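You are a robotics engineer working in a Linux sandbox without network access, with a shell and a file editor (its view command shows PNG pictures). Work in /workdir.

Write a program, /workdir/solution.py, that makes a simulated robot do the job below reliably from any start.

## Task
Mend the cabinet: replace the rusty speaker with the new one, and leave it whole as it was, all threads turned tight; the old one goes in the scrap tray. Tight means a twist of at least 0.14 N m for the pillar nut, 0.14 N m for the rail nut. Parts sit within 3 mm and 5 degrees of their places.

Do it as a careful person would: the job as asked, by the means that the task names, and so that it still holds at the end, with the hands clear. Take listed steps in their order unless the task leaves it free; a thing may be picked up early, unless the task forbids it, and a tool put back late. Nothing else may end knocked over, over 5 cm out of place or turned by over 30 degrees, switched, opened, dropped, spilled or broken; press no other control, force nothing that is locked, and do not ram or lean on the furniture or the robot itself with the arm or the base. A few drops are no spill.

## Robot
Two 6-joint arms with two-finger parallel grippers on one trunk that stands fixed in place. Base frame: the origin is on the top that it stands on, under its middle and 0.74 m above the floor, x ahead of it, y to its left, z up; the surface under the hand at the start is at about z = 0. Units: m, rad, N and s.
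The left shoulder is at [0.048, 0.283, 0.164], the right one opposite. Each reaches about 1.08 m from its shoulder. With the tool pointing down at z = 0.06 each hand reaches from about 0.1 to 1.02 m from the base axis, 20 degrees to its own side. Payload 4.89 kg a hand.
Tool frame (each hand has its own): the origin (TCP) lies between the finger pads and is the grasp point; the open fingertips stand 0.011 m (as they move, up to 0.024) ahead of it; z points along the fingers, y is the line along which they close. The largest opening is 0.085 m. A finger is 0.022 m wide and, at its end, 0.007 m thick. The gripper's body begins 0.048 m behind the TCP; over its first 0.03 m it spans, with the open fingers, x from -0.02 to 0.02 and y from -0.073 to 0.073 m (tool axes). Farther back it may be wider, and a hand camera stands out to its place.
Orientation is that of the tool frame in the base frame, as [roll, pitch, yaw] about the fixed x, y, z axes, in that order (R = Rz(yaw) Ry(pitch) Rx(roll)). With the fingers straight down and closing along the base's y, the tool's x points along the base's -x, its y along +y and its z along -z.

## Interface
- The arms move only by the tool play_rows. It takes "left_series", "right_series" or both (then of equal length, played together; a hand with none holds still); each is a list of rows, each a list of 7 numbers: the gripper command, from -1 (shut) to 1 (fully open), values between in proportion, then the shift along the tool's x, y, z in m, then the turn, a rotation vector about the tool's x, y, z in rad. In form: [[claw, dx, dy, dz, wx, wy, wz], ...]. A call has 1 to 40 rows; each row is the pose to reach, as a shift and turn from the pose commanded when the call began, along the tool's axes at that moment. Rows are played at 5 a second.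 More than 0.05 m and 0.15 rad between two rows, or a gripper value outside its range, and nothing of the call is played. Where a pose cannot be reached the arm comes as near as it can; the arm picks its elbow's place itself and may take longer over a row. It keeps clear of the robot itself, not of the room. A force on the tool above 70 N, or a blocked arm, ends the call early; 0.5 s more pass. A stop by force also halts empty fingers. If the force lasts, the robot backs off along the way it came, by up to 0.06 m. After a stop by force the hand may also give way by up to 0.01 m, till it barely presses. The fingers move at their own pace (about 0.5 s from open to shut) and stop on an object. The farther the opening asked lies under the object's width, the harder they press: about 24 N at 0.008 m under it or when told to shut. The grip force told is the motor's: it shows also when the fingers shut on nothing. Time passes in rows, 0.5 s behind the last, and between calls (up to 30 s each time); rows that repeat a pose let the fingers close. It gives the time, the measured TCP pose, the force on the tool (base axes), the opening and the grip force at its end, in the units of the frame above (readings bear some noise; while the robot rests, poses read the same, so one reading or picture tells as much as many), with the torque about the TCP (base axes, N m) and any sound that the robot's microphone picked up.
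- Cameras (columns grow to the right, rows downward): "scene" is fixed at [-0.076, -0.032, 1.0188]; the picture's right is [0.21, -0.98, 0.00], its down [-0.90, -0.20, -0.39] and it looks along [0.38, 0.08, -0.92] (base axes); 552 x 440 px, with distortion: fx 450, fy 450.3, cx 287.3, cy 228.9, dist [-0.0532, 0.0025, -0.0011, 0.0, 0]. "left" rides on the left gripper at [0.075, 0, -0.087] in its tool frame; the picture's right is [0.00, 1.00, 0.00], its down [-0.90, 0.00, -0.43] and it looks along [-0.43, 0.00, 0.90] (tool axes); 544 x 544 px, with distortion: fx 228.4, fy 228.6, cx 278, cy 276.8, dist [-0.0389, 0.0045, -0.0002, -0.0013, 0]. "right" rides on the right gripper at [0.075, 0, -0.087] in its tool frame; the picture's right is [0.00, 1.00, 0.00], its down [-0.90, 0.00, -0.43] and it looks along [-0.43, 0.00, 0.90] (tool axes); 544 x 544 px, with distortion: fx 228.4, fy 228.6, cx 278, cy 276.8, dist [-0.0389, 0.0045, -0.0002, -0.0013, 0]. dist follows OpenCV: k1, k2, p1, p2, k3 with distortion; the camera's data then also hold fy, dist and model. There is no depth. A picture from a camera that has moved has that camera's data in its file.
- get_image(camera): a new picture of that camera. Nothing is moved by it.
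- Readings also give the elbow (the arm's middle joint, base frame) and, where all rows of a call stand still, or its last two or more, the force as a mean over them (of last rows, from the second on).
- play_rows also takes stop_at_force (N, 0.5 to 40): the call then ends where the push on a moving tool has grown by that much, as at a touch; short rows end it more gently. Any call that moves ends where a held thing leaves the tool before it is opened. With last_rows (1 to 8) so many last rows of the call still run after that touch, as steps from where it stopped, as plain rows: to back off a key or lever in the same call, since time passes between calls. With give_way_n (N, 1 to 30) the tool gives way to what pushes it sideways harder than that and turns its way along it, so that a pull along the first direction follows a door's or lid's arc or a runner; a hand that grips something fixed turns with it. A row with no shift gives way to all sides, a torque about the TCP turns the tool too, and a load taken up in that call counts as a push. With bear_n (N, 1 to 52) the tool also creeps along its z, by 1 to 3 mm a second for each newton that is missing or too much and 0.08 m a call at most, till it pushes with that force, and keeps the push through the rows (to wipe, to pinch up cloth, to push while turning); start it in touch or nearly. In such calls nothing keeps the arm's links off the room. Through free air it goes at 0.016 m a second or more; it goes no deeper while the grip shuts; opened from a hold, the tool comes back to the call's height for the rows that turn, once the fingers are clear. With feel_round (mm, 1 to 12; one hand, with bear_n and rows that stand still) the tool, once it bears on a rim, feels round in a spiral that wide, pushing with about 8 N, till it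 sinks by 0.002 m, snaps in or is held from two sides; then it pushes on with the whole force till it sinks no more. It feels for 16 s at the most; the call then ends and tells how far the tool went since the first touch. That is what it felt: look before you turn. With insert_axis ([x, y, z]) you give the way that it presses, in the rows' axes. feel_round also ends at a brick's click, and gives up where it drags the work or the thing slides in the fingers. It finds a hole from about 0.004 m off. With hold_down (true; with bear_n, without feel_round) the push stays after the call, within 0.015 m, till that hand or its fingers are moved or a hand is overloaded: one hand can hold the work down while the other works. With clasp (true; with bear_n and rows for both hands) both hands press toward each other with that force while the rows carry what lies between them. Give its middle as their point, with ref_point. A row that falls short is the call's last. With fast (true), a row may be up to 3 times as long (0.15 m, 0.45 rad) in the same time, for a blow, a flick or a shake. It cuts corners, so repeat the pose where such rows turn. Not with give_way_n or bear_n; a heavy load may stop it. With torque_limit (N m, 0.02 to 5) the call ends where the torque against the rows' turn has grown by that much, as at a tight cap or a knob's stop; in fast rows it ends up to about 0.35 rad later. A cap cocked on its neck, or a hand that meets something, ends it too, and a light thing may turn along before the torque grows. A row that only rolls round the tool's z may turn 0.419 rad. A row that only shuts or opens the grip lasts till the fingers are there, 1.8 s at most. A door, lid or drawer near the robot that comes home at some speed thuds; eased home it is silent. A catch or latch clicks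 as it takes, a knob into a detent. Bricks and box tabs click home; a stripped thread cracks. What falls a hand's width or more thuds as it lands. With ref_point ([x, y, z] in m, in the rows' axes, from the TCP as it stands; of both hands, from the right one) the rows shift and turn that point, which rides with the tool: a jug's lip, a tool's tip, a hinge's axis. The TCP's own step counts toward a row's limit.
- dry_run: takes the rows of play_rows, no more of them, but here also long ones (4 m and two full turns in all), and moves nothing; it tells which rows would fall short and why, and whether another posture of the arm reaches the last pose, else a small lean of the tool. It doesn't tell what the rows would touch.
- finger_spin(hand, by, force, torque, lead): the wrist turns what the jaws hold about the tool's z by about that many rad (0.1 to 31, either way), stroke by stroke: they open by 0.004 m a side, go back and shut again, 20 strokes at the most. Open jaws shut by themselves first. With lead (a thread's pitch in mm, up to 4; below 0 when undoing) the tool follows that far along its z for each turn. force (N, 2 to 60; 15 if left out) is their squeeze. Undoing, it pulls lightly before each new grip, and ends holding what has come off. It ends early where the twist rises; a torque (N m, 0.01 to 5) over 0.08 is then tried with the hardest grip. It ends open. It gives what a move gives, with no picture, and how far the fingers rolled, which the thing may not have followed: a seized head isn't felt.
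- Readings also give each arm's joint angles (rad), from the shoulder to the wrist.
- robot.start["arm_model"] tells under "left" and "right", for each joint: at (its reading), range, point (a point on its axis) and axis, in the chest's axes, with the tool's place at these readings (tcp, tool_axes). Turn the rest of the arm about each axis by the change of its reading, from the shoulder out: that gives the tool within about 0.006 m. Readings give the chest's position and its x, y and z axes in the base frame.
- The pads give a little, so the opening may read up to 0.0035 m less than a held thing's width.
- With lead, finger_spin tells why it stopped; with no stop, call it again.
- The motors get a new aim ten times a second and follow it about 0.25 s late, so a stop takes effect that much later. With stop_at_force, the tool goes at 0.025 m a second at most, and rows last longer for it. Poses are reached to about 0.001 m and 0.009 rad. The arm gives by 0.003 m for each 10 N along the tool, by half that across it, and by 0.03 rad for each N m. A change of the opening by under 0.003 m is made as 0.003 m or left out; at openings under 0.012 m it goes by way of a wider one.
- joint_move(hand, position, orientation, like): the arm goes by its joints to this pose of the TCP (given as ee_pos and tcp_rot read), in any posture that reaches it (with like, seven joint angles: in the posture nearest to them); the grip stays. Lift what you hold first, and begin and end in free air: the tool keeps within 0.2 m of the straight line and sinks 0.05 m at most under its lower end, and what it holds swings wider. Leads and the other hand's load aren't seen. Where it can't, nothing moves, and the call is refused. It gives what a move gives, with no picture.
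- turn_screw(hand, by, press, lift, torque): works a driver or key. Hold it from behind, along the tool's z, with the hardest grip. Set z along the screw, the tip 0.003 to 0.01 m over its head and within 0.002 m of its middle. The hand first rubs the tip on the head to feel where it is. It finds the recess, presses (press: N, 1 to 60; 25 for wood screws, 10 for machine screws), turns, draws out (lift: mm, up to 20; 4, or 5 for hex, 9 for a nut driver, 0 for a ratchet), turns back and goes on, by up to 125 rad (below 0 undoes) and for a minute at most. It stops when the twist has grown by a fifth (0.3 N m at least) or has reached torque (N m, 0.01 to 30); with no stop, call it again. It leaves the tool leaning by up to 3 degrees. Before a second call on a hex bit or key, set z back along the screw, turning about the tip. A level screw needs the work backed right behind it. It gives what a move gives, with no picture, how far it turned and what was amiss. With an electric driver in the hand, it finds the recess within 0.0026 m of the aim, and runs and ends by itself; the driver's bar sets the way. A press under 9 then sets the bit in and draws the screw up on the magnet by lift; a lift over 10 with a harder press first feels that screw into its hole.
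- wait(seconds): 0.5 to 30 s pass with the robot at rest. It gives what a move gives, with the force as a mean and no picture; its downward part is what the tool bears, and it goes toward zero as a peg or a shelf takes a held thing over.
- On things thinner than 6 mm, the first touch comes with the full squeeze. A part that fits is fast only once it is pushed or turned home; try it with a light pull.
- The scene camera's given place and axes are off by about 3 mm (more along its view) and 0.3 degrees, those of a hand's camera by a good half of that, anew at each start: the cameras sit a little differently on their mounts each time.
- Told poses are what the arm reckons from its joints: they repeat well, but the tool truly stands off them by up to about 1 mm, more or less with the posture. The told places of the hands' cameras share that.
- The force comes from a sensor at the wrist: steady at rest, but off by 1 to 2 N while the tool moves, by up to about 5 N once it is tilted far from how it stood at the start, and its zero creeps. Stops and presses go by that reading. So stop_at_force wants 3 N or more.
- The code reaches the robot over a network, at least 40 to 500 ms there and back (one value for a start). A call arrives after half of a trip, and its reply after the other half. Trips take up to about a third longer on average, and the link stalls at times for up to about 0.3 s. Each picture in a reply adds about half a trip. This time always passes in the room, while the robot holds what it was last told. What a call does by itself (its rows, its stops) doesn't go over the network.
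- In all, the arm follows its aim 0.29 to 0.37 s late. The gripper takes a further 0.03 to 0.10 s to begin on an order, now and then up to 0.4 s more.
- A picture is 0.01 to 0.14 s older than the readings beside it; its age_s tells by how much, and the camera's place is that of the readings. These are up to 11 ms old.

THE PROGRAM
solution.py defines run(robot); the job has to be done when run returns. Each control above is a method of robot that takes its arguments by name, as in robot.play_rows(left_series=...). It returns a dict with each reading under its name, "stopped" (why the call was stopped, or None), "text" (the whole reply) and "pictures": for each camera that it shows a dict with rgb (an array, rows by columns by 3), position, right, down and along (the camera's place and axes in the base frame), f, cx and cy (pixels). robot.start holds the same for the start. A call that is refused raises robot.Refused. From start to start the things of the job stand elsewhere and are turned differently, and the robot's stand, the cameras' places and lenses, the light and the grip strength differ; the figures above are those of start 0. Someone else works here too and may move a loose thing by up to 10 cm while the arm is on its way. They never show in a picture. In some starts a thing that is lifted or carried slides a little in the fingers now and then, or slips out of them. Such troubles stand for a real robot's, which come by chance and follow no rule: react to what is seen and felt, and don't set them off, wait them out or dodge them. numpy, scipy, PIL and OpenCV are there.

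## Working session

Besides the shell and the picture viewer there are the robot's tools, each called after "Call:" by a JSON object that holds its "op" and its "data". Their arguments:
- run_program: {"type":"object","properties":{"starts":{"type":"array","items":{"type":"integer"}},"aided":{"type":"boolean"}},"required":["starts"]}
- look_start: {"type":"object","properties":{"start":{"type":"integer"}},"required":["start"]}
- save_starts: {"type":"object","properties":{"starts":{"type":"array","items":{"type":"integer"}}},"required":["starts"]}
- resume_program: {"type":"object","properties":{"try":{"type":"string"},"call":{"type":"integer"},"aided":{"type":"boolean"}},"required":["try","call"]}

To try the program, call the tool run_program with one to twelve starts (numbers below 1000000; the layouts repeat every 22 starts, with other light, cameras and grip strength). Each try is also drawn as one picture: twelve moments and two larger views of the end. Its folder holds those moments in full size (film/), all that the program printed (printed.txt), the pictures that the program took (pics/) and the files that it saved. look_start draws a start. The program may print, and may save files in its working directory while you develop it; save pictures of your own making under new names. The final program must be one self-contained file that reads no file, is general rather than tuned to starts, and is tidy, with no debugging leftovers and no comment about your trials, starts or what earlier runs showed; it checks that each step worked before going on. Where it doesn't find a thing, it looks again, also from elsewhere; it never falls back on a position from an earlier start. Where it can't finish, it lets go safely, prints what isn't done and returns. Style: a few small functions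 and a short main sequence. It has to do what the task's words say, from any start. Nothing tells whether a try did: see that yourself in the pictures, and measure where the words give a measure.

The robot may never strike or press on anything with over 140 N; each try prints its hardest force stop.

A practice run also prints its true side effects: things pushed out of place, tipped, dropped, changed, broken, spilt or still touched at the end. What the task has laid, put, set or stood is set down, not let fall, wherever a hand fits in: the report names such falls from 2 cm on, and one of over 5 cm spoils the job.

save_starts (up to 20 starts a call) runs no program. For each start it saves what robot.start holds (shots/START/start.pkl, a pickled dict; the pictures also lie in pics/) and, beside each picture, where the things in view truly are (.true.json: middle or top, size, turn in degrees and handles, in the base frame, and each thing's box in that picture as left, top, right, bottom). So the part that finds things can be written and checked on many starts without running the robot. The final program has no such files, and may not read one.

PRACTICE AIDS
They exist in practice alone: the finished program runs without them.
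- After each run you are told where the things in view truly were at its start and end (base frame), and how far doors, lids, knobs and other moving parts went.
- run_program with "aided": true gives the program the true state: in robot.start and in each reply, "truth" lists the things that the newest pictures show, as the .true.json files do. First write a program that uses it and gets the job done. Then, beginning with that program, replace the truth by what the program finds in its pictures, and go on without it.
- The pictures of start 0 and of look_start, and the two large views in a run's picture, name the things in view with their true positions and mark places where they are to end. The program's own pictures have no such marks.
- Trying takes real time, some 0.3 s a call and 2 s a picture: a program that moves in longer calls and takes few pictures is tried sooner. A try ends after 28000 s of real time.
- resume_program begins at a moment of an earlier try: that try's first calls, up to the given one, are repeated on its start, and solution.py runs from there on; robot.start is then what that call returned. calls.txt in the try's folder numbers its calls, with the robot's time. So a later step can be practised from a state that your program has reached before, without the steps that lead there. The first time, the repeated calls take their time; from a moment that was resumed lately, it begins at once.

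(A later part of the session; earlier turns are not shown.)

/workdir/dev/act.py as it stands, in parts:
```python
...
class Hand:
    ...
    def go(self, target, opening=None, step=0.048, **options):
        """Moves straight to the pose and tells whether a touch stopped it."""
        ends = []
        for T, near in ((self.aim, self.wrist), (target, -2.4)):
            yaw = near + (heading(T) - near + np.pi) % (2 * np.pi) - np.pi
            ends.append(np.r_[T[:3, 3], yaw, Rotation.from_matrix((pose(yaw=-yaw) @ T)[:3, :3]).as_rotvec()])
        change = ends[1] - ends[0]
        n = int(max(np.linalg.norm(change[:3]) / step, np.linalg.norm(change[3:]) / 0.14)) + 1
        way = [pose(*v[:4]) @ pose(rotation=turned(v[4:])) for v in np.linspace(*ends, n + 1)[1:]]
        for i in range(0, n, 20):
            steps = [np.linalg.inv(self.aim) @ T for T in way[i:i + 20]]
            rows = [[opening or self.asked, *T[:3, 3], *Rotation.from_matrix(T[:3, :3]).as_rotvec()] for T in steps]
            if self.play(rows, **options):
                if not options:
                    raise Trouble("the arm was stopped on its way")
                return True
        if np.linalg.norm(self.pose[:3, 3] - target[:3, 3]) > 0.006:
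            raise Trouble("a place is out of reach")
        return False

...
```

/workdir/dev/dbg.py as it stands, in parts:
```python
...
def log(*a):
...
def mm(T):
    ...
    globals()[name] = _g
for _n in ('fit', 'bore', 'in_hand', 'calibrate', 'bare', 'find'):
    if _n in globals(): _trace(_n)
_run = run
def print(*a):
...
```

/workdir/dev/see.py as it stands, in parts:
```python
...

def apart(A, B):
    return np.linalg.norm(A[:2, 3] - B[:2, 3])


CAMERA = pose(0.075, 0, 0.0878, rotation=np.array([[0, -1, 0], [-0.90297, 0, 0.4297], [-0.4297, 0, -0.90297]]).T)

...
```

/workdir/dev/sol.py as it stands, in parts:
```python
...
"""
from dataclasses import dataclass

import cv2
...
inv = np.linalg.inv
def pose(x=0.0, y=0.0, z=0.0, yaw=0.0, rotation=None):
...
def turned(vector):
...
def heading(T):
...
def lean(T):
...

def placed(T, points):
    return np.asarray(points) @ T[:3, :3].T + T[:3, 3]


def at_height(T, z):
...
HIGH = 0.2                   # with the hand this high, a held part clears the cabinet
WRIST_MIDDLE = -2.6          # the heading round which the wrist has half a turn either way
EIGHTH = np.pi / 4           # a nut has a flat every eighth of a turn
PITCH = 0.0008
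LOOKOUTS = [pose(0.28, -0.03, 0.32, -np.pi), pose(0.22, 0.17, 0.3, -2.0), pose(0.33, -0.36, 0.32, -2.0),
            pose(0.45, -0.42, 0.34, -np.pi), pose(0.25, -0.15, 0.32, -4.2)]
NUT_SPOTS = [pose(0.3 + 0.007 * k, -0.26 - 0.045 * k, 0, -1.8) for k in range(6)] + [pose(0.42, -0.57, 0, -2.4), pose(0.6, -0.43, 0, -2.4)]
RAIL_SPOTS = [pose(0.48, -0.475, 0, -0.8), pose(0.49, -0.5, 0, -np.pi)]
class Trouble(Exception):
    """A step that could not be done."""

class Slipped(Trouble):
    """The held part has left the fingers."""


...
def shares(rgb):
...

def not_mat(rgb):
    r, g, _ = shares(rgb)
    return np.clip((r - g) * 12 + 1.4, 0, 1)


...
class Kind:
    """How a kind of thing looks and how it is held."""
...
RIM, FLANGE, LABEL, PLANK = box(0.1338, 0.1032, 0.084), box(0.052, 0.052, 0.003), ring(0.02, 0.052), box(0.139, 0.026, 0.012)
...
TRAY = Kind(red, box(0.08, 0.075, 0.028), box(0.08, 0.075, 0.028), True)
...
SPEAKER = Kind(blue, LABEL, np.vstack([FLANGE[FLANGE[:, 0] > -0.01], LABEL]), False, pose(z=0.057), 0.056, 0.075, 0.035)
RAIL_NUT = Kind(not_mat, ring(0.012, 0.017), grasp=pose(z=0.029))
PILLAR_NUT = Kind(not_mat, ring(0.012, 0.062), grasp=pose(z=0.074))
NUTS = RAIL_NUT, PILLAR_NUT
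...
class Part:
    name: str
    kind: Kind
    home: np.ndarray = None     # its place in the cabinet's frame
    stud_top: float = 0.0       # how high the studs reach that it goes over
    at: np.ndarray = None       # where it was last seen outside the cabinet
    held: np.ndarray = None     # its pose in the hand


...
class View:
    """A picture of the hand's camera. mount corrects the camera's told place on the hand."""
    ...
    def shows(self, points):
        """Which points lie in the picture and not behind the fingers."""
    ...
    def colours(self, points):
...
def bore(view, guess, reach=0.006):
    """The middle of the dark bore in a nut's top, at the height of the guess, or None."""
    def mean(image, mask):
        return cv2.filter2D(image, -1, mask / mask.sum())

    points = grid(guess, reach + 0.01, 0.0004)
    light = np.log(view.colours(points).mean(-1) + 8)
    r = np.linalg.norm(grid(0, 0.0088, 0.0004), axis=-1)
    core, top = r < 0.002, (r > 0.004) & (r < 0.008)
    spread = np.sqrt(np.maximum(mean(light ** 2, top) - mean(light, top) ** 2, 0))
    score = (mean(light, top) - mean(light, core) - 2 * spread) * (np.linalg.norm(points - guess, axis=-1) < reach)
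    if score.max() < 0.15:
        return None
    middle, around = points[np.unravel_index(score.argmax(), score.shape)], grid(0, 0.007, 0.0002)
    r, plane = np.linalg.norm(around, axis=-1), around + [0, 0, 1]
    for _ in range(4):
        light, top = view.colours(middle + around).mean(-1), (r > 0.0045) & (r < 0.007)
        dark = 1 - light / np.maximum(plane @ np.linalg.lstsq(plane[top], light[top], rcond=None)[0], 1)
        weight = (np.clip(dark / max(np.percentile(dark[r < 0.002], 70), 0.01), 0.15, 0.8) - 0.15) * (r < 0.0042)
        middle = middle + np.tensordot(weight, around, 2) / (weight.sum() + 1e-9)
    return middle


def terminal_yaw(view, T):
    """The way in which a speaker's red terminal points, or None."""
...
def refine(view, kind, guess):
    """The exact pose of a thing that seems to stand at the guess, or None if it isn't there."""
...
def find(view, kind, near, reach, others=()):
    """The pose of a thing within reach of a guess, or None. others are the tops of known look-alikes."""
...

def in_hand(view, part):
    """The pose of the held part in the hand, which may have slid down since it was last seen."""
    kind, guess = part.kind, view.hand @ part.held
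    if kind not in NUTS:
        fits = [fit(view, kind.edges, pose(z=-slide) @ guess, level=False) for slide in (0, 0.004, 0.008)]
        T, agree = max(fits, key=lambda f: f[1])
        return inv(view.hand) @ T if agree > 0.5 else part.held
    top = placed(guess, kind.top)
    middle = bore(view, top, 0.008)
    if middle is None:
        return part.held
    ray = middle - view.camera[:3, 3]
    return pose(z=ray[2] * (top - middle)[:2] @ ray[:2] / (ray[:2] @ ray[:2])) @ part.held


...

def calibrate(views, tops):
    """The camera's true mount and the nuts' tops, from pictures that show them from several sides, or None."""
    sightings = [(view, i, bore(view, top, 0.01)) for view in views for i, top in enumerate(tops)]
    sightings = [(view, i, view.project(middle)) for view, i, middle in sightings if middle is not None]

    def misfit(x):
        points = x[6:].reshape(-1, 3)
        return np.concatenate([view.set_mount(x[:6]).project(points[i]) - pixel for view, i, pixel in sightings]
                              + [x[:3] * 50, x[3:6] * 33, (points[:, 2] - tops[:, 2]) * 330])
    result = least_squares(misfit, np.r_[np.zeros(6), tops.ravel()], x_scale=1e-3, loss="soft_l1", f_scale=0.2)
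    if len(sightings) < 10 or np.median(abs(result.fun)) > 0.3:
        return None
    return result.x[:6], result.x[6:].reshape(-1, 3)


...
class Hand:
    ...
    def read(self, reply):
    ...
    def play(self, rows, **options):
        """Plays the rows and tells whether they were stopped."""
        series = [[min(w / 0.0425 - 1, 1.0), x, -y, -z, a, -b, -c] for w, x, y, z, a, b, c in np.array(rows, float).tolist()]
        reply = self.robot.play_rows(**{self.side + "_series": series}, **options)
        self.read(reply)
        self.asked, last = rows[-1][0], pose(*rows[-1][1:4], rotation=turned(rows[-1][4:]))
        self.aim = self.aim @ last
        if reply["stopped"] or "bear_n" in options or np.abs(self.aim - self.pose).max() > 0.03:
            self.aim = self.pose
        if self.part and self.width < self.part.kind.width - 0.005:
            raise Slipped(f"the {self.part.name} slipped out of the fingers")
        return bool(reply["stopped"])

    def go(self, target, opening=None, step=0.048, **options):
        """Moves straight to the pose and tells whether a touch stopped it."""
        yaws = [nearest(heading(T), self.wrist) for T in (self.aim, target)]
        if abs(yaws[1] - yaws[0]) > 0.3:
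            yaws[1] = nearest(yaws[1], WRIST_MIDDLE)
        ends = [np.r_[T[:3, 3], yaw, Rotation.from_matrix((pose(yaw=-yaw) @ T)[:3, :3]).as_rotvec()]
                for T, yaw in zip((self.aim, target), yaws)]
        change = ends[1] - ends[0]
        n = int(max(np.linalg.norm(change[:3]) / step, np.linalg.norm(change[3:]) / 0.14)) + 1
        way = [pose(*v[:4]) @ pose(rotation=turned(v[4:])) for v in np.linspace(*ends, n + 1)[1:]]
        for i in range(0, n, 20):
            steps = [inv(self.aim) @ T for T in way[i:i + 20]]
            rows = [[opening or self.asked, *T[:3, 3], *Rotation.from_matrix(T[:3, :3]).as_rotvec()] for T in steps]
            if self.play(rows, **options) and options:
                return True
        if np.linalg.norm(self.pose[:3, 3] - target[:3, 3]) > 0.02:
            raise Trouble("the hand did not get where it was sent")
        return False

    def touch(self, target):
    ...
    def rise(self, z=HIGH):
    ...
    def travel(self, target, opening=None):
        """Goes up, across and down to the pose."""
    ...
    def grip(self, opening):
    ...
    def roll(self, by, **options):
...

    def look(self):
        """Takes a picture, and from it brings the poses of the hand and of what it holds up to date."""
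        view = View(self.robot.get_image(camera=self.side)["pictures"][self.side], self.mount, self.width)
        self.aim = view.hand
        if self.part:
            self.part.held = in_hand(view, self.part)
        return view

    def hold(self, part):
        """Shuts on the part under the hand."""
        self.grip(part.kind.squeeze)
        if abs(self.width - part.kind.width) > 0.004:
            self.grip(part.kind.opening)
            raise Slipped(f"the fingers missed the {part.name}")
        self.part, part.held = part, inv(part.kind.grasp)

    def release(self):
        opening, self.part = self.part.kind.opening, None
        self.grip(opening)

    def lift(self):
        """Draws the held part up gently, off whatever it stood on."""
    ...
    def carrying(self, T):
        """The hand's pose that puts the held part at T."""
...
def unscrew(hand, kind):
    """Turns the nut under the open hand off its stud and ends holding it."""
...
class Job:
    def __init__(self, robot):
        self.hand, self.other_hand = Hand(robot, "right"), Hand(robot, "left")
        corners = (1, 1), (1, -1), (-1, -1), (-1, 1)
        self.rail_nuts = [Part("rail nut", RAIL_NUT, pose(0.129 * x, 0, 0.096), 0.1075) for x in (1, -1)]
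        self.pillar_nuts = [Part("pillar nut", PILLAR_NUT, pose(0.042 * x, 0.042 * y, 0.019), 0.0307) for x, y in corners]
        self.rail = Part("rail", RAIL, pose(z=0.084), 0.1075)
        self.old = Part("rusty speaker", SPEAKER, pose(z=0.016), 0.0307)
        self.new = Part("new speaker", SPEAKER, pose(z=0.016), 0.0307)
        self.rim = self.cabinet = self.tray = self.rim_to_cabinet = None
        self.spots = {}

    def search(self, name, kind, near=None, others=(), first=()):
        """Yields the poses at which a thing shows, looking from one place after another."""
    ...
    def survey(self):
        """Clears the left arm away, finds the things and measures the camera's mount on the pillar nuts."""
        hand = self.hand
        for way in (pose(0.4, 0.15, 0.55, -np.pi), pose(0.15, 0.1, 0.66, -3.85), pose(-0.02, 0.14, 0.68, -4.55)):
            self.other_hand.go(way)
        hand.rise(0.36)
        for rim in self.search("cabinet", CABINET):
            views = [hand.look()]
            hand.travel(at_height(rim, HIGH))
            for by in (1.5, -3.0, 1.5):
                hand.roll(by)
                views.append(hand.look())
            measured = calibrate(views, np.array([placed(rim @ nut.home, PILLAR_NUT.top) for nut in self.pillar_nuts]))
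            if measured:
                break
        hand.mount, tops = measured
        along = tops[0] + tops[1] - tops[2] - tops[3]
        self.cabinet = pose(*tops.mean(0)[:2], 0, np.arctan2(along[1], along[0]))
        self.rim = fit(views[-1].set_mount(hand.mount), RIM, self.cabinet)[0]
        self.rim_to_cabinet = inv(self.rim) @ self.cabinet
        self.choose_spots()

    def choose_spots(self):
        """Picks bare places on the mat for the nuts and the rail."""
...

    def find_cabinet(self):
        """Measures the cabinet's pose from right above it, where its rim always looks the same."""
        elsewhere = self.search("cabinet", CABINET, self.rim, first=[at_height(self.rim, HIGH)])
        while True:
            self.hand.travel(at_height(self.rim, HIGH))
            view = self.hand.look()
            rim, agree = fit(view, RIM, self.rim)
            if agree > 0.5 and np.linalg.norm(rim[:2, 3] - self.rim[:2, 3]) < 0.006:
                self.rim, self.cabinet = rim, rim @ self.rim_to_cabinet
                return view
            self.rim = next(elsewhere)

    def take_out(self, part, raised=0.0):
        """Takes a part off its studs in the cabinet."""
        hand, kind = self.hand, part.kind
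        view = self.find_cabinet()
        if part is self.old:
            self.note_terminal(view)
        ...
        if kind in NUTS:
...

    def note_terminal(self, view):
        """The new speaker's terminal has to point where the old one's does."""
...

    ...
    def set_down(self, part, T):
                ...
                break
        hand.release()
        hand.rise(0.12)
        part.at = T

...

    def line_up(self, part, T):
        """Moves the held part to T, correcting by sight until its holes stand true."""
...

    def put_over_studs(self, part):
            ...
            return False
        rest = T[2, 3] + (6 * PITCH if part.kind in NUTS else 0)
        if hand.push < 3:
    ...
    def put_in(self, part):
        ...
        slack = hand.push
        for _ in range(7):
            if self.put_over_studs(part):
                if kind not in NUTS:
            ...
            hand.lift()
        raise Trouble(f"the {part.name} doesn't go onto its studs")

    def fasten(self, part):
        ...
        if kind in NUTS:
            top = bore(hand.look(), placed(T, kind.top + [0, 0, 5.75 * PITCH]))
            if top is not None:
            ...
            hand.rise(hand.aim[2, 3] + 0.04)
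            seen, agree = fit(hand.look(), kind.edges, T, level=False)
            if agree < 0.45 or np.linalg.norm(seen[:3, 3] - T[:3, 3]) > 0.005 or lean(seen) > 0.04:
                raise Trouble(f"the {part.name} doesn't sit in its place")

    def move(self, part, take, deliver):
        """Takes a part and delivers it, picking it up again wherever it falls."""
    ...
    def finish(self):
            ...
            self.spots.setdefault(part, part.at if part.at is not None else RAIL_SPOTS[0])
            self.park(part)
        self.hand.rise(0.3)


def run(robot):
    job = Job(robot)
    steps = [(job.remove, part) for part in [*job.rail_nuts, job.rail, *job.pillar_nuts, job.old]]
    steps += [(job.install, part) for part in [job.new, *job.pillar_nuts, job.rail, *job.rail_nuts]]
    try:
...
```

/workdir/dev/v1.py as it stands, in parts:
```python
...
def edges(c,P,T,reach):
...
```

View /tmp/m.png

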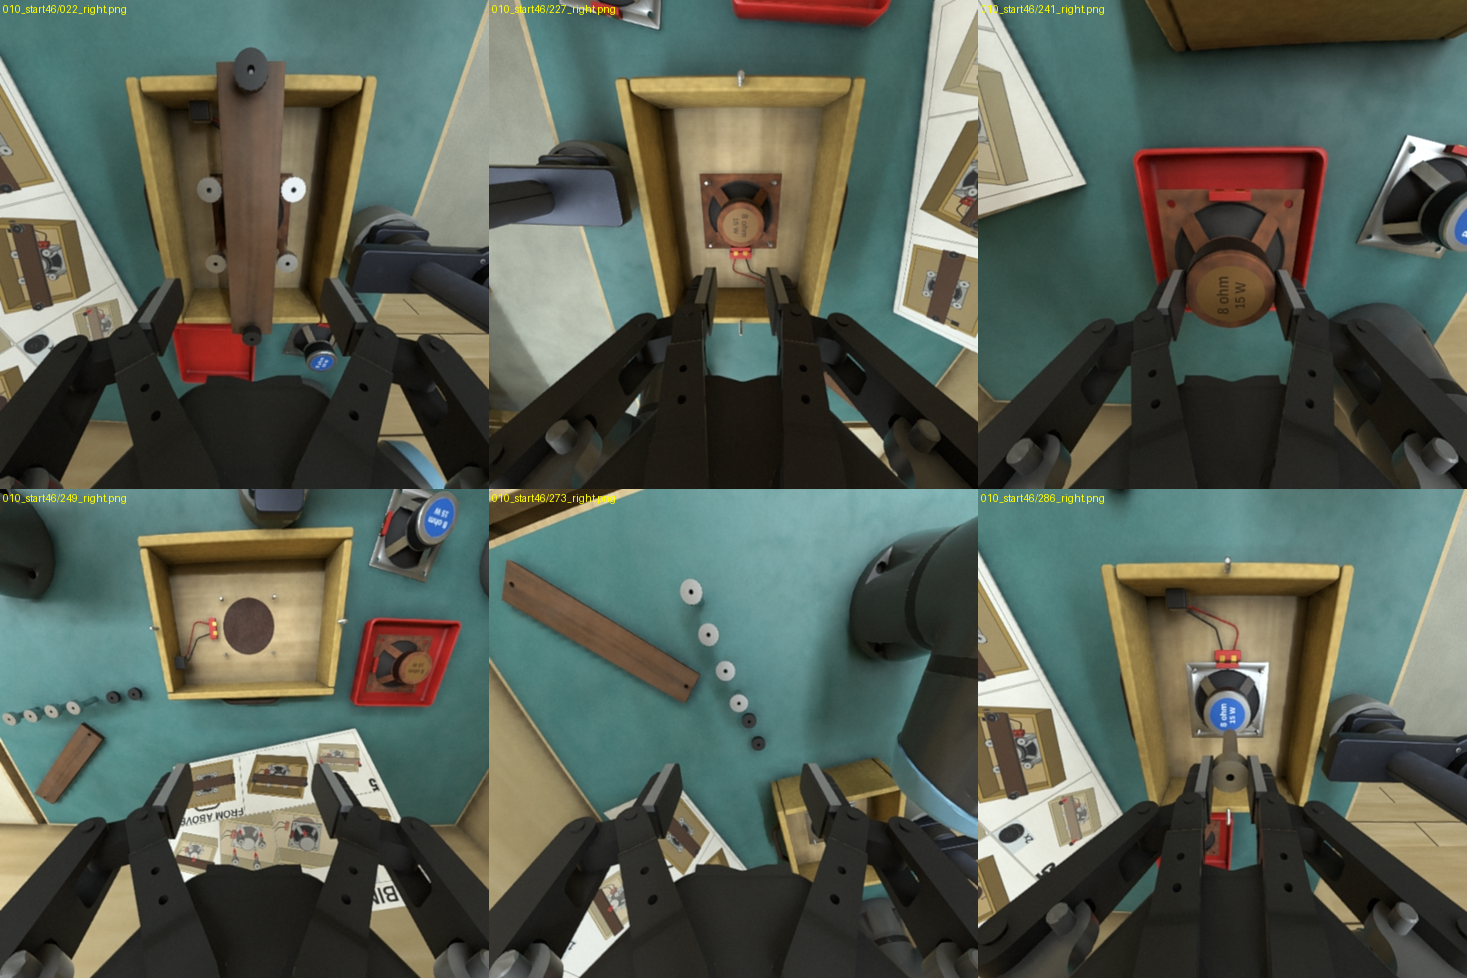

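```bash
cd /workdir && cp dev/sol.py dev/sol_v1.py && python3 - <<'E'
s=open('dev/sol.py').read()
def rep(a,b):
    global s
    assert s.count(a)==1,(s.count(a),a)
    s=s.replace(a,b)
def between(a,b,new):
    global s
    i=s.index(a); j=s.index(b,i)
    s=s[:i]+new+s[j:]
rep("from dataclasses import dataclass\n","from dataclasses import dataclass, replace\n")
rep('''def placed(T, points):''','''def apart(A, B):
    return np.linalg.norm(A[:2, 3] - B[:2, 3])


def placed(T, points):''')
rep('''PITCH = 0.0008
''','''PITCH = 0.0008
THREAD = 6 * PITCH           # a loose nut stands this much above its seat
''')
rep('''class Slipped(Trouble):
    """The held part has left the fingers."""''','''class Astray(Trouble):
    """A part is not where it should be, and has to be taken anew."""''')
s=s.replace("raise Slipped(","raise Astray(")
rep('''def not_mat(rgb):''','''def rusty(rgb):
    r, _, b = shares(rgb)
    return np.clip((r - b) * 10 - 0.5, 0, 1)


def not_mat(rgb):''')
rep('''RAIL_NUT = Kind(''','''OLD_SPEAKER = replace(SPEAKER, colour=rusty, outline=FLANGE, oblong=True)
RAIL_NUT = Kind(''')
rep('''    at: np.ndarray = None       # where it was last seen outside the cabinet
''','''    at: np.ndarray = None       # its place on the bench
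    loose: bool = False         # whether a nut is off its thread
''')
between('def in_hand(','def calibrate(','''def settle(view, kind, guess, heights):
    """The pose of a speaker or rail that may be at any of the heights over the guess and a little askew, or None."""
    nudges = [pose()] + [T for a in (-1, 1) for T in (pose(0.005 * a), pose(yaw=0.1 * a), pose(rotation=turned([0, 0.1 * a, 0])))]
    fits = [fit(view, kind.edges, pose(z=z) @ guess @ nudge, level=False) for z in heights for nudge in nudges]
    T, agree = max(fits, key=lambda f: f[1])
    return T if agree > 0.6 else None


def stands_at(view, kind, T):
    """Whether a thing of the kind stands upright at T."""
    seen = refine(view, kind, T) if kind in NUTS else settle(view, kind, T, [0])
    return seen is not None and np.linalg.norm(seen[:3, 3] - T[:3, 3]) < 0.005 and lean(seen) < 0.04


def in_hand(view, part):
    """The pose of the held part in the hand, which may have slid since it was last seen."""
    kind, guess = part.kind, view.hand @ part.held
    if kind not in NUTS:
        T = settle(view, kind, guess, [0, 0.004, -0.004, -0.008, -0.012])
        return part.held if T is None else inv(view.hand) @ T
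    top = placed(guess, kind.top)
    middle = bore(view, top, 0.008)
    if middle is None:
        return part.held
    ray = middle - view.camera[:3, 3]
    return pose(z=ray[2] * (top - middle)[:2] @ ray[:2] / (ray[:2] @ ray[:2])) @ part.held


def bare(view, spot, kind):
    """Whether nothing but the mat shows where a thing would stand."""
    points = placed(spot, kind.outline[:, :3] * [1, 1, 0] * np.array([0.3, 0.7, 1.2])[:, None, None])
    return view.shows(points).all() and not_mat(view.colours(points)).mean() < 0.3


''')
rep('''        self.old = Part("rusty speaker", SPEAKER,''','''        self.old = Part("rusty speaker", OLD_SPEAKER,''')
rep('''        self.rim = self.cabinet = self.tray = self.rim_to_cabinet = None
        self.spots = {}
''','''        self.rim = self.cabinet = self.rim_to_cabinet = None
''')
between('''        self.choose_spots()
''','''    def find_cabinet(''','''
    def parked_nuts(self, but):
        return [nut for nut in self.rail_nuts + self.pillar_nuts if nut is not but and nut.at is not None]

    def free_spot(self, part):
        """A bare place on the mat for a nut or the rail."""
        for lookout in pose(0.34, -0.33, 0.32, -1.8), pose(0.45, -0.42, 0.34, -np.pi):
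            self.hand.travel(lookout)
            view = self.hand.look()
            for spot in NUT_SPOTS if part.kind in NUTS else RAIL_SPOTS:
                if bare(view, spot, part.kind) and all(apart(spot, nut.at) > 0.04 for nut in self.parked_nuts(part)):
                    return spot
        raise Trouble(f"there is no room for the {part.name}")

''')
rep("np.linalg.norm(rim[:2, 3] - self.rim[:2, 3]) < 0.006","apart(rim, self.rim) < 0.006")
between('    def take_out(','    def note_terminal(','''    def take_out(self, part):
        """Takes a part off its studs in the cabinet."""
        hand, kind = self.hand, part.kind
        self.find_cabinet()
        home = pose(z=THREAD * part.loose) @ self.cabinet @ part.home
        hand.travel(pose(z=0.035) @ home @ kind.grasp, kind.opening)
        view = hand.look()
        T = refine(view, kind, home) if kind in NUTS else settle(view, kind, home, np.linspace(0, part.stud_top - home[2, 3], 4))
        if T is not None and kind not in NUTS and np.abs(placed(T, kind.edges[:, :3]) - placed(home, kind.edges[:, :3])).max() < 0.004:
            T = home
        if T is None or hand.go(T @ kind.grasp, step=0.005, stop_at_force=8):
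            raise Astray(f"the {part.name} isn't in its place")
        if kind in NUTS:
            unscrew(hand, kind)
            part.loose = True
        hand.hold(part)
        hand.lift()
        if kind in NUTS:
            hand.roll(heading(T) - hand.wrist)

''')
between('    def note_terminal(','    def line_up(','''    def note_terminal(self):
        """The new speaker's terminal has to point where the old one's does."""
        yaw = terminal_yaw(self.find_cabinet(), self.cabinet @ self.old.home)
        if yaw is None:
            self.hand.travel(self.cabinet @ pose(z=HIGH, yaw=np.pi))
            yaw = terminal_yaw(self.hand.look(), self.cabinet @ self.old.home)
        if yaw is None:
            raise Trouble("the old speaker's terminal doesn't show")
        quarters = np.round((yaw - heading(self.cabinet)) / (np.pi / 2))
        self.old.home = self.new.home = pose(*self.old.home[:3, 3], quarters * np.pi / 2)

    def pick_up(self, part, near=None):
        """Finds a part on the bench and takes it."""
        hand, kind = self.hand, part.kind
        near = part.at if near is None else near
        others = [placed(nut.at, nut.kind.top) for nut in self.parked_nuts(part)]
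        for T in self.search(part.name, kind, near, others, [] if near is None else [at_height(near, 0.24)]):
            hand.travel(at_height(T @ kind.grasp, 0.11), kind.opening)
            T = find(hand.look(), kind, T, 0.012)
            if T is not None:
                hand.go(pose(z=0.02) @ T @ kind.grasp)
                if not hand.go(T @ kind.grasp, step=0.005, stop_at_force=8):
                    break
        hand.hold(part)
        if kind in NUTS:
            view = hand.picture()
            seen = refine(view, kind, T)
            part.held = part.held if seen is None else inv(view.hand) @ seen
        hand.lift()
        if part.at is None:
            part.at = T

    def retrieve(self, part):
        """Takes a part anew: off its studs if it is there, else from the bench."""
        below = pose(*self.hand.pose[:2, 3], 0, heading(self.cabinet if part.at is None else part.at))
        if apart(below, self.cabinet @ part.home) < 0.06:
            try:
                return self.take_out(part)
            except Astray as trouble:
                print(trouble)
                self.hand.let_go(part)
        self.pick_up(part, below)

    def set_down(self, part):
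        """Lowers the held part until it stands in its place on the bench, lets go and checks that it stays."""
        hand, T = self.hand, part.at
        hand.look()
        hand.go(hand.carrying(pose(z=0.012) @ T))
        for _ in range(3):
            if hand.touch(hand.carrying(pose(z=-0.008) @ T)) and (hand.pose @ part.held)[2, 3] < T[2, 3] + 0.003:
                break
        hand.let_go(part)
        hand.rise(0.12)
        view = hand.look()
        if not stands_at(view, part.kind, T):
            raise Astray(f"the {part.name} doesn't stand where it was put")
        return view

    def park(self, part):
        self.hand.travel(at_height(self.hand.carrying(part.at), HIGH))
        self.set_down(part)

    def scrap(self, part):
        """Sets the held speaker down in the tray."""
        hand, elsewhere = self.hand, self.search("scrap tray", TRAY)
        while True:
            tray = at_height(part.at, 0)
            hand.travel(hand.carrying(pose(z=0.05) @ tray))
            if refine(hand.look(), TRAY, tray) is not None:
                break
            part.at = at_height(next(elsewhere), TRAY_FLOOR)
        if refine(self.set_down(part), TRAY, tray) is None:
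            raise Astray(f"the {part.name} isn't in the tray")

''')
rep('''EIGHTH = np.pi / 4 ''','''TRAY_FLOOR = 0.004
EIGHTH = np.pi / 4 ''')
rep("rest = T[2, 3] + (6 * PITCH if part.kind in NUTS else 0)","rest = T[2, 3] + THREAD * part.loose")
rep('''        for _ in range(7):
            if self.put_over''','''        for _ in range(4):
            if self.put_over''')
rep('''        raise Trouble(f"the {part.name} doesn't go onto its studs")
''','''        self.park(part)
        raise Astray(f"the {part.name} doesn't go onto its studs")
''')
rep('''        hand.release()
        part.at = None
''','''        hand.let_go(part)
        part.at = None
''')
rep("kind.top + [0, 0, 5.75 * PITCH]","kind.top + [0, 0, THREAD - PITCH / 4]")
rep('''            seen, agree = fit(hand.look(), kind.edges, T, level=False)
            if agree < 0.45 or np.linalg.norm(seen[:3, 3] - T[:3, 3]) > 0.005 or lean(seen) > 0.04:
                raise Trouble(''','''            if not stands_at(hand.look(), kind, T):
                raise Astray(''')
between('    def move(','def run(robot)','''    def move(self, part, take, *steps):
        """Takes a part and does the steps with it, taking it anew whenever it goes astray."""
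        for _ in range(5):
            try:
                for step in take, *steps:
                    step(part)
                return
            except Astray as trouble:
                print(trouble)
                self.hand.let_go(part)
                take = self.retrieve
        raise Trouble(f"the {part.name} keeps going astray")

    def remove(self, part):
        part.at = self.free_spot(part)
        self.move(part, self.take_out, self.park)

    def discard(self, part):
        part.at = at_height(next(self.search("scrap tray", TRAY)), TRAY_FLOOR)
        self.note_terminal()
        self.move(part, self.take_out, self.scrap)

    def install(self, part):
        self.move(part, self.pick_up, self.put_in, self.fasten)
        part.at = None

    def finish(self):
        """Sets down whatever is still held and takes the hand clear."""
        if self.hand.part:
            self.park(self.hand.part)
        self.hand.rise(0.3)


''')
rep('''        hand.let_go(part)
        part.at = None
        if kind''','''        hand.let_go(part)
        if kind''')
rep('''*job.pillar_nuts, job.old]]
''','''*job.pillar_nuts]] + [(job.discard, job.old)]
''')
between('    def look(self):','    def hold(','''    def picture(self):
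        """Takes a picture, whose camera data also tell the hand's pose exactly."""
        view = View(self.robot.get_image(camera=self.side)["pictures"][self.side], self.mount, self.width)
        self.aim = view.hand
        return view

    def look(self):
        """Takes a picture and measures in it how the part is held."""
        view = self.picture()
        if self.part:
            self.part.held = in_hand(view, self.part)
        return view

''')
rep('''            self.grip(part.kind.opening)
            raise Astray(f"the fingers missed''','''            raise Astray(f"the fingers missed''')
rep('''    def release(self):
        opening, self.part = self.part.kind.opening, None
        self.grip(opening)
''','''    def let_go(self, part):
        self.part = None
        self.grip(part.kind.opening)
''')
open('dev/sol.py','w').write(s)
d=open('dev/dbg.py').read()
d=d.replace("for _n in ('fit', 'bore',","for _n in ('settle', 'stands_at', 'refine', 'bore',")
d=d.replace("_run = run","""_fit = fit
_best = []
def fit(*a, **k):
    r = _fit(*a, **k)
    if k.get('level', True): log('    = fit', mm(r[0]), round(float(r[1]), 2))
    else: _best.append(round(float(r[1]), 2))
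    return r
_settle = settle
def settle(*a):
    _best.clear(); r = _settle(*a); log('    = agree', sorted(set(_best))[::-1][:5]); return r
_run = run""")
open('dev/dbg.py','w').write(d)
E
cat dev/sol.py dev/dbg.py > solution.py; python3 -c "import solution" ; rm -f log.txt; sed -n '/def put_over_studs/,/def move/p' dev/sol.py; grep -n "left_series\|release" dev/sol.py
```

```text
    def put_over_studs(self, part):
        """Lowers the held part over its studs, feeling round for them if need be. Tells whether it went down."""
        hand = self.hand
        self.find_cabinet()
        T = self.cabinet @ part.home
        self.line_up(part, at_height(T, part.stud_top + 0.008))
        hand.touch(hand.carrying(at_height(T, part.stud_top - 0.005)))
        if (hand.pose @ part.held)[2, 3] > part.stud_top - 0.0035:
            hand.play(row(hand.asked) * 2, bear_n=6, feel_round=3)
        tilt = lean(part.held)
        sunk = (hand.look().hand @ part.held)[2, 3] < part.stud_top - 0.0035
        if not sunk or abs(lean(part.held) - tilt) > 0.02:
            return False
        rest = T[2, 3] + THREAD * part.loose
        if hand.push < 3:
            hand.touch(pose(z=rest - 0.004 - (hand.aim @ part.held)[2, 3]) @ hand.aim)
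        return abs((hand.pose @ part.held)[2, 3] - rest) < 0.0025

    def put_in(self, part):
        """Puts the held part into its place; a nut is started on its thread."""
        hand, kind = self.hand, part.kind
        hand.play(row(hand.asked) * 3)
        slack = hand.push
        for _ in range(4):
            if self.put_over_studs(part):
                if kind not in NUTS:
                    return
                hand.play(rolls(kind.squeeze, 0, -2 * EIGHTH, -0.0005))
                if on_thread(hand, kind, slack):
                    hand.play(row(kind.squeeze, -0.002))
                    return
            hand.lift()
        self.park(part)
        raise Astray(f"the {part.name} doesn't go onto its studs")

    def fasten(self, part):
        """Lets go of a part in its place, checks that it sits there, and turns a nut down tight."""
        hand, kind, T = self.hand, part.kind, self.cabinet @ part.home
        hand.let_go(part)
        if kind in NUTS:
            top = bore(hand.look(), placed(T, kind.top + [0, 0, THREAD - PITCH / 4]))
            if top is not None:
                hand.go(pose(*top[:2], top[2] - kind.top[2], heading(hand.aim)) @ kind.grasp)
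            run_down(hand, kind)
            tighten(hand, kind)
            hand.rise(hand.aim[2, 3] + 0.03)
            hand.roll(heading(T) - hand.wrist)
        else:
            hand.rise(hand.aim[2, 3] + 0.04)
            if not stands_at(hand.look(), kind, T):
                raise Astray(f"the {part.name} doesn't sit in its place")

    def move(self, part, take, *steps):
```

```bash
cd /workdir && python3 - <<'E'
s=open('dev/sol.py').read()
a='''            if self.play(rows, **options) and options:
                return True
'''
b='''            if self.play(rows, **options):
                if options:
                    return True
                break
'''
assert a in s
open('dev/sol.py','w').write(s.replace(a,b))
E
cat dev/sol.py dev/dbg.py > solution.py; python3 -c "import solution" ; rm -f log.txt
```

```text
(no output)
```

Call:
{"op": "run_program", "data": {"starts": [47,48,49,50], "aided": true}}

```text
start 47: the program ran to its end; ended at 1288 s after 588 calls; force stops 0; side effects: none; picture: runs/011_start47/film.png
truly, at the start (base frame, m): practice cabinet middle [0.231, -0.025, 0.054], turned -72.0 degrees; new speaker middle [0.045, 0.247, 0.026], turned -67.0 degrees; back rail middle [0.219, -0.028, 0.09], turned -72.0 degrees; pillar nut middle [0.166, -0.002, 0.05], turned -72.0 degrees; pillar nut middle [0.245, 0.025, 0.05], turned -72.0 degrees; pillar nut middle [0.192, -0.082, 0.05], turned -72.0 degrees; pillar nut middle [0.272, -0.055, 0.05], turned -72.0 degrees; rail nut middle [0.178, 0.094, 0.104], turned -72.0 degrees; rail nut middle [0.259, -0.151, 0.104], turned -72.0 degrees; rusty speaker middle [0.219, -0.028, 0.042], turned -72.0 degrees; scrap tray top [0.243, 0.25, 0.004], turned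 -90.0 degrees; leaflet middle [0.516, -0.032, 0.133], turned -86.0 degrees; scrap tray middle [0.243, 0.25, 0.014], turned -90.0 degrees
truly, at the end (base frame, m): practice cabinet middle [0.229, -0.025, 0.054], turned -72.0 degrees; new speaker middle [0.218, -0.029, 0.042], turned -72.0 degrees; back rail middle [0.218, -0.029, 0.09], turned -72.0 degrees; pillar nut middle [0.164, -0.002, 0.05], turned -34.0 degrees; pillar nut middle [0.244, 0.024, 0.05], turned -43.0 degrees; pillar nut middle [0.19, -0.082, 0.05], turned -26.0 degrees; pillar nut middle [0.27, -0.056, 0.05], turned -28.0 degrees; rail nut middle [0.177, 0.093, 0.104], turned -31.0 degrees; rail nut middle [0.257, -0.152, 0.104], turned -10.0 degrees; rusty speaker middle [0.242, 0.249, 0.03], turned -90.0 degrees; scrap tray middle [0.243, 0.25, 0.014], turned -90.0 degrees; leaflet middle [0.516, -0.032, 0.133], turned -86.0 degrees
The speaker is replaced and all nuts are tight.

start 48: the program ran to its end; ended at 487 s after 195 calls; force stops 0; side effects: none; picture: runs/011_start48/film.png
truly, at the start (base frame, m): practice cabinet middle [0.227, -0.027, 0.054], turned -91.0 degrees; new speaker middle [0.05, 0.222, 0.026], turned -77.0 degrees; back rail middle [0.214, -0.027, 0.09], turned -91.0 degrees; pillar nut middle [0.173, 0.016, 0.05], turned -91.0 degrees; pillar nut middle [0.257, 0.014, 0.05], turned -91.0 degrees; pillar nut middle [0.171, -0.068, 0.05], turned -91.0 degrees; pillar nut middle [0.255, -0.069, 0.05], turned -91.0 degrees; rail nut middle [0.216, 0.102, 0.104], turned -91.0 degrees; rail nut middle [0.211, -0.156, 0.104], turned -91.0 degrees; rusty speaker middle [0.214, -0.027, 0.042], turned -91.0 degrees; scrap tray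 top [0.243, 0.25, 0.004], turned -90.0 degrees; leaflet middle [0.468, 0.008, 0.133], turned -91.0 degrees; scrap tray middle [0.243, 0.25, 0.014], turned -90.0 degrees
truly, at the end (base frame, m): practice cabinet middle [0.226, -0.027, 0.054], turned -91.0 degrees; new speaker middle [0.05, 0.222, 0.026], turned -77.0 degrees; back rail middle [0.48, -0.476, 0.006], turned -46.0 degrees; pillar nut middle [0.599, -0.429, 0.031], turned -82.0 degrees; pillar nut middle [0.256, 0.014, 0.05], turned -91.0 degrees; pillar nut middle [0.421, -0.57, 0.031], turned -82.0 degrees; pillar nut middle [0.314, -0.35, 0.031], turned -26.0 degrees; rail nut middle [0.307, -0.306, 0.009], turned -37.0 degrees; rail nut middle [0.3, -0.261, 0.009], turned -35.0 degrees; rusty speaker middle [0.213, -0.027, 0.042], turned -91.0 degrees; scrap tray top [0.243, 0.25, 0.004], turned -90.0 degrees
the rail doesn't stand where it was put
Stopped: there is no room for the pillar nut. Not done: remove pillar nut, discard rusty speaker, install new speaker, install pillar nut, install pillar nut, install pillar nut, install pillar nut, install rail, install rail nut, install rail nut

start 49: the program ran to its end; ended at 132 s after 55 calls; force stops 0; side effects: none; picture: runs/011_start49/film.png
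truly, at the start (base frame, m): practice cabinet middle [0.209, -0.035, 0.054], turned -93.0 degrees; new speaker middle [0.058, 0.183, 0.026], turned -101.0 degrees; back rail middle [0.196, -0.034, 0.09], turned -93.0 degrees; pillar nut middle [0.156, 0.01, 0.05], turned -93.0 degrees; pillar nut middle [0.24, 0.006, 0.05], turned -93.0 degrees; pillar nut middle [0.152, -0.074, 0.05], turned -93.0 degrees; pillar nut middle [0.236, -0.078, 0.05], turned -93.0 degrees; rail nut middle [0.203, 0.095, 0.104], turned -93.0 degrees; rail nut middle [0.19, -0.163, 0.104], turned -93.0 degrees; rusty speaker middle [0.196, -0.034, 0.042], turned -93.0 degrees; scrap tray top [0.243, 0.25, 0.004], turned -90.0 degrees; leaflet middle [0.497, -0.09, 0.133], turned -101.0 degrees; scrap tray middle [0.243, 0.25, 0.014], turned -90.0 degrees
truly, at the end (base frame, m): practice cabinet middle [0.201, -0.207, 0.054], turned -130.0 degrees; new speaker middle [0.058, 0.183, 0.026], turned -101.0 degrees; back rail middle [0.191, -0.199, 0.09], turned -130.0 degrees; pillar nut middle [0.186, -0.139, 0.05], turned -130.0 degrees; pillar nut middle [0.25, -0.194, 0.05], turned -130.0 degrees; pillar nut middle [0.132, -0.204, 0.05], turned -130.0 degrees; pillar nut middle [0.196, -0.258, 0.05], turned -130.0 degrees; rail nut middle [0.274, -0.1, 0.105], turned 148.0 degrees; rail nut middle [0.299, -0.258, 0.009], turned -37.0 degrees; rusty speaker middle [0.191, -0.199, 0.042], turned -130.0 degrees; scrap tray top [0.243, 0.25, 0.004], turned -90.0 degrees; leaflet middle [0.497, -0.09, 0.133], turned -101.0 degrees; scrap tray middle [0.243, 0.25, 0.014], turned -90.0 degrees
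Stopped: the rail nut doesn't come free. Not done: remove rail nut, remove rail, remove pillar nut, remove pillar nut, remove pillar nut, remove pillar nut, discard rusty speaker, install new speaker, install pillar nut, install pillar nut, install pillar nut, install pillar nut, install rail, install rail nut, install rail nut
The hand could not be cleared: the rail nut slipped out of the fingers.

start 50: the program ran to its end; ended at 476 s after 179 calls; force stops 0; side effects: none; picture: runs/011_start50/film.png
truly, at the start (base frame, m): practice cabinet middle [0.226, -0.001, 0.054], turned -88.0 degrees; new speaker middle [0.024, 0.232, 0.026], turned -77.0 degrees; back rail middle [0.214, -0.001, 0.09], turned -88.0 degrees; pillar nut middle [0.17, 0.039, 0.05], turned -88.0 degrees; pillar nut middle [0.254, 0.042, 0.05], turned -88.0 degrees; pillar nut middle [0.174, -0.045, 0.05], turned -88.0 degrees; pillar nut middle [0.258, -0.042, 0.05], turned -88.0 degrees; rail nut middle [0.208, 0.127, 0.104], turned -88.0 degrees; rail nut middle [0.219, -0.13, 0.104], turned -88.0 degrees; rusty speaker middle [0.214, -0.001, 0.042], turned -88.0 degrees; scrap tray top [0.243, 0.25, 0.004], turned -90.0 degrees; leaflet middle [0.496, -0.061, 0.133], turned -82.0 degrees; scrap tray middle [0.243, 0.25, 0.014], turned -90.0 degrees
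truly, at the end (base frame, m): practice cabinet middle [0.226, -0.001, 0.054], turned -88.0 degrees; new speaker middle [0.024, 0.232, 0.026], turned -77.0 degrees; back rail middle [0.477, -0.471, 0.006], turned -46.0 degrees; pillar nut middle [0.377, -0.464, 0.009], turned 51.0 degrees; pillar nut middle [0.254, 0.042, 0.05], turned -88.0 degrees; pillar nut middle [0.322, -0.394, 0.031], turned -59.0 degrees; pillar nut middle [0.314, -0.35, 0.031], turned -36.0 degrees; rail nut middle [0.307, -0.305, 0.009], turned -51.0 degrees; rail nut middle [0.3, -0.261, 0.009], turned -27.0 degrees; rusty speaker middle [0.214, -0.002, 0.042], turned -88.0 degrees; scrap tray top [0.243, 0.25, 0.004], turned -90.0 degrees; leaflet middle [0.496, -0.061, 0.133], turned -82.0 degrees
the pillar nut slipped out of the fingers
Stopped: the pillar nut isn't found. Not done: remove pillar nut, remove pillar nut, discard rusty speaker, install new speaker, install pillar nut, install pillar nut, install pillar nut, install pillar nut, install rail, install rail nut, install rail nut
```

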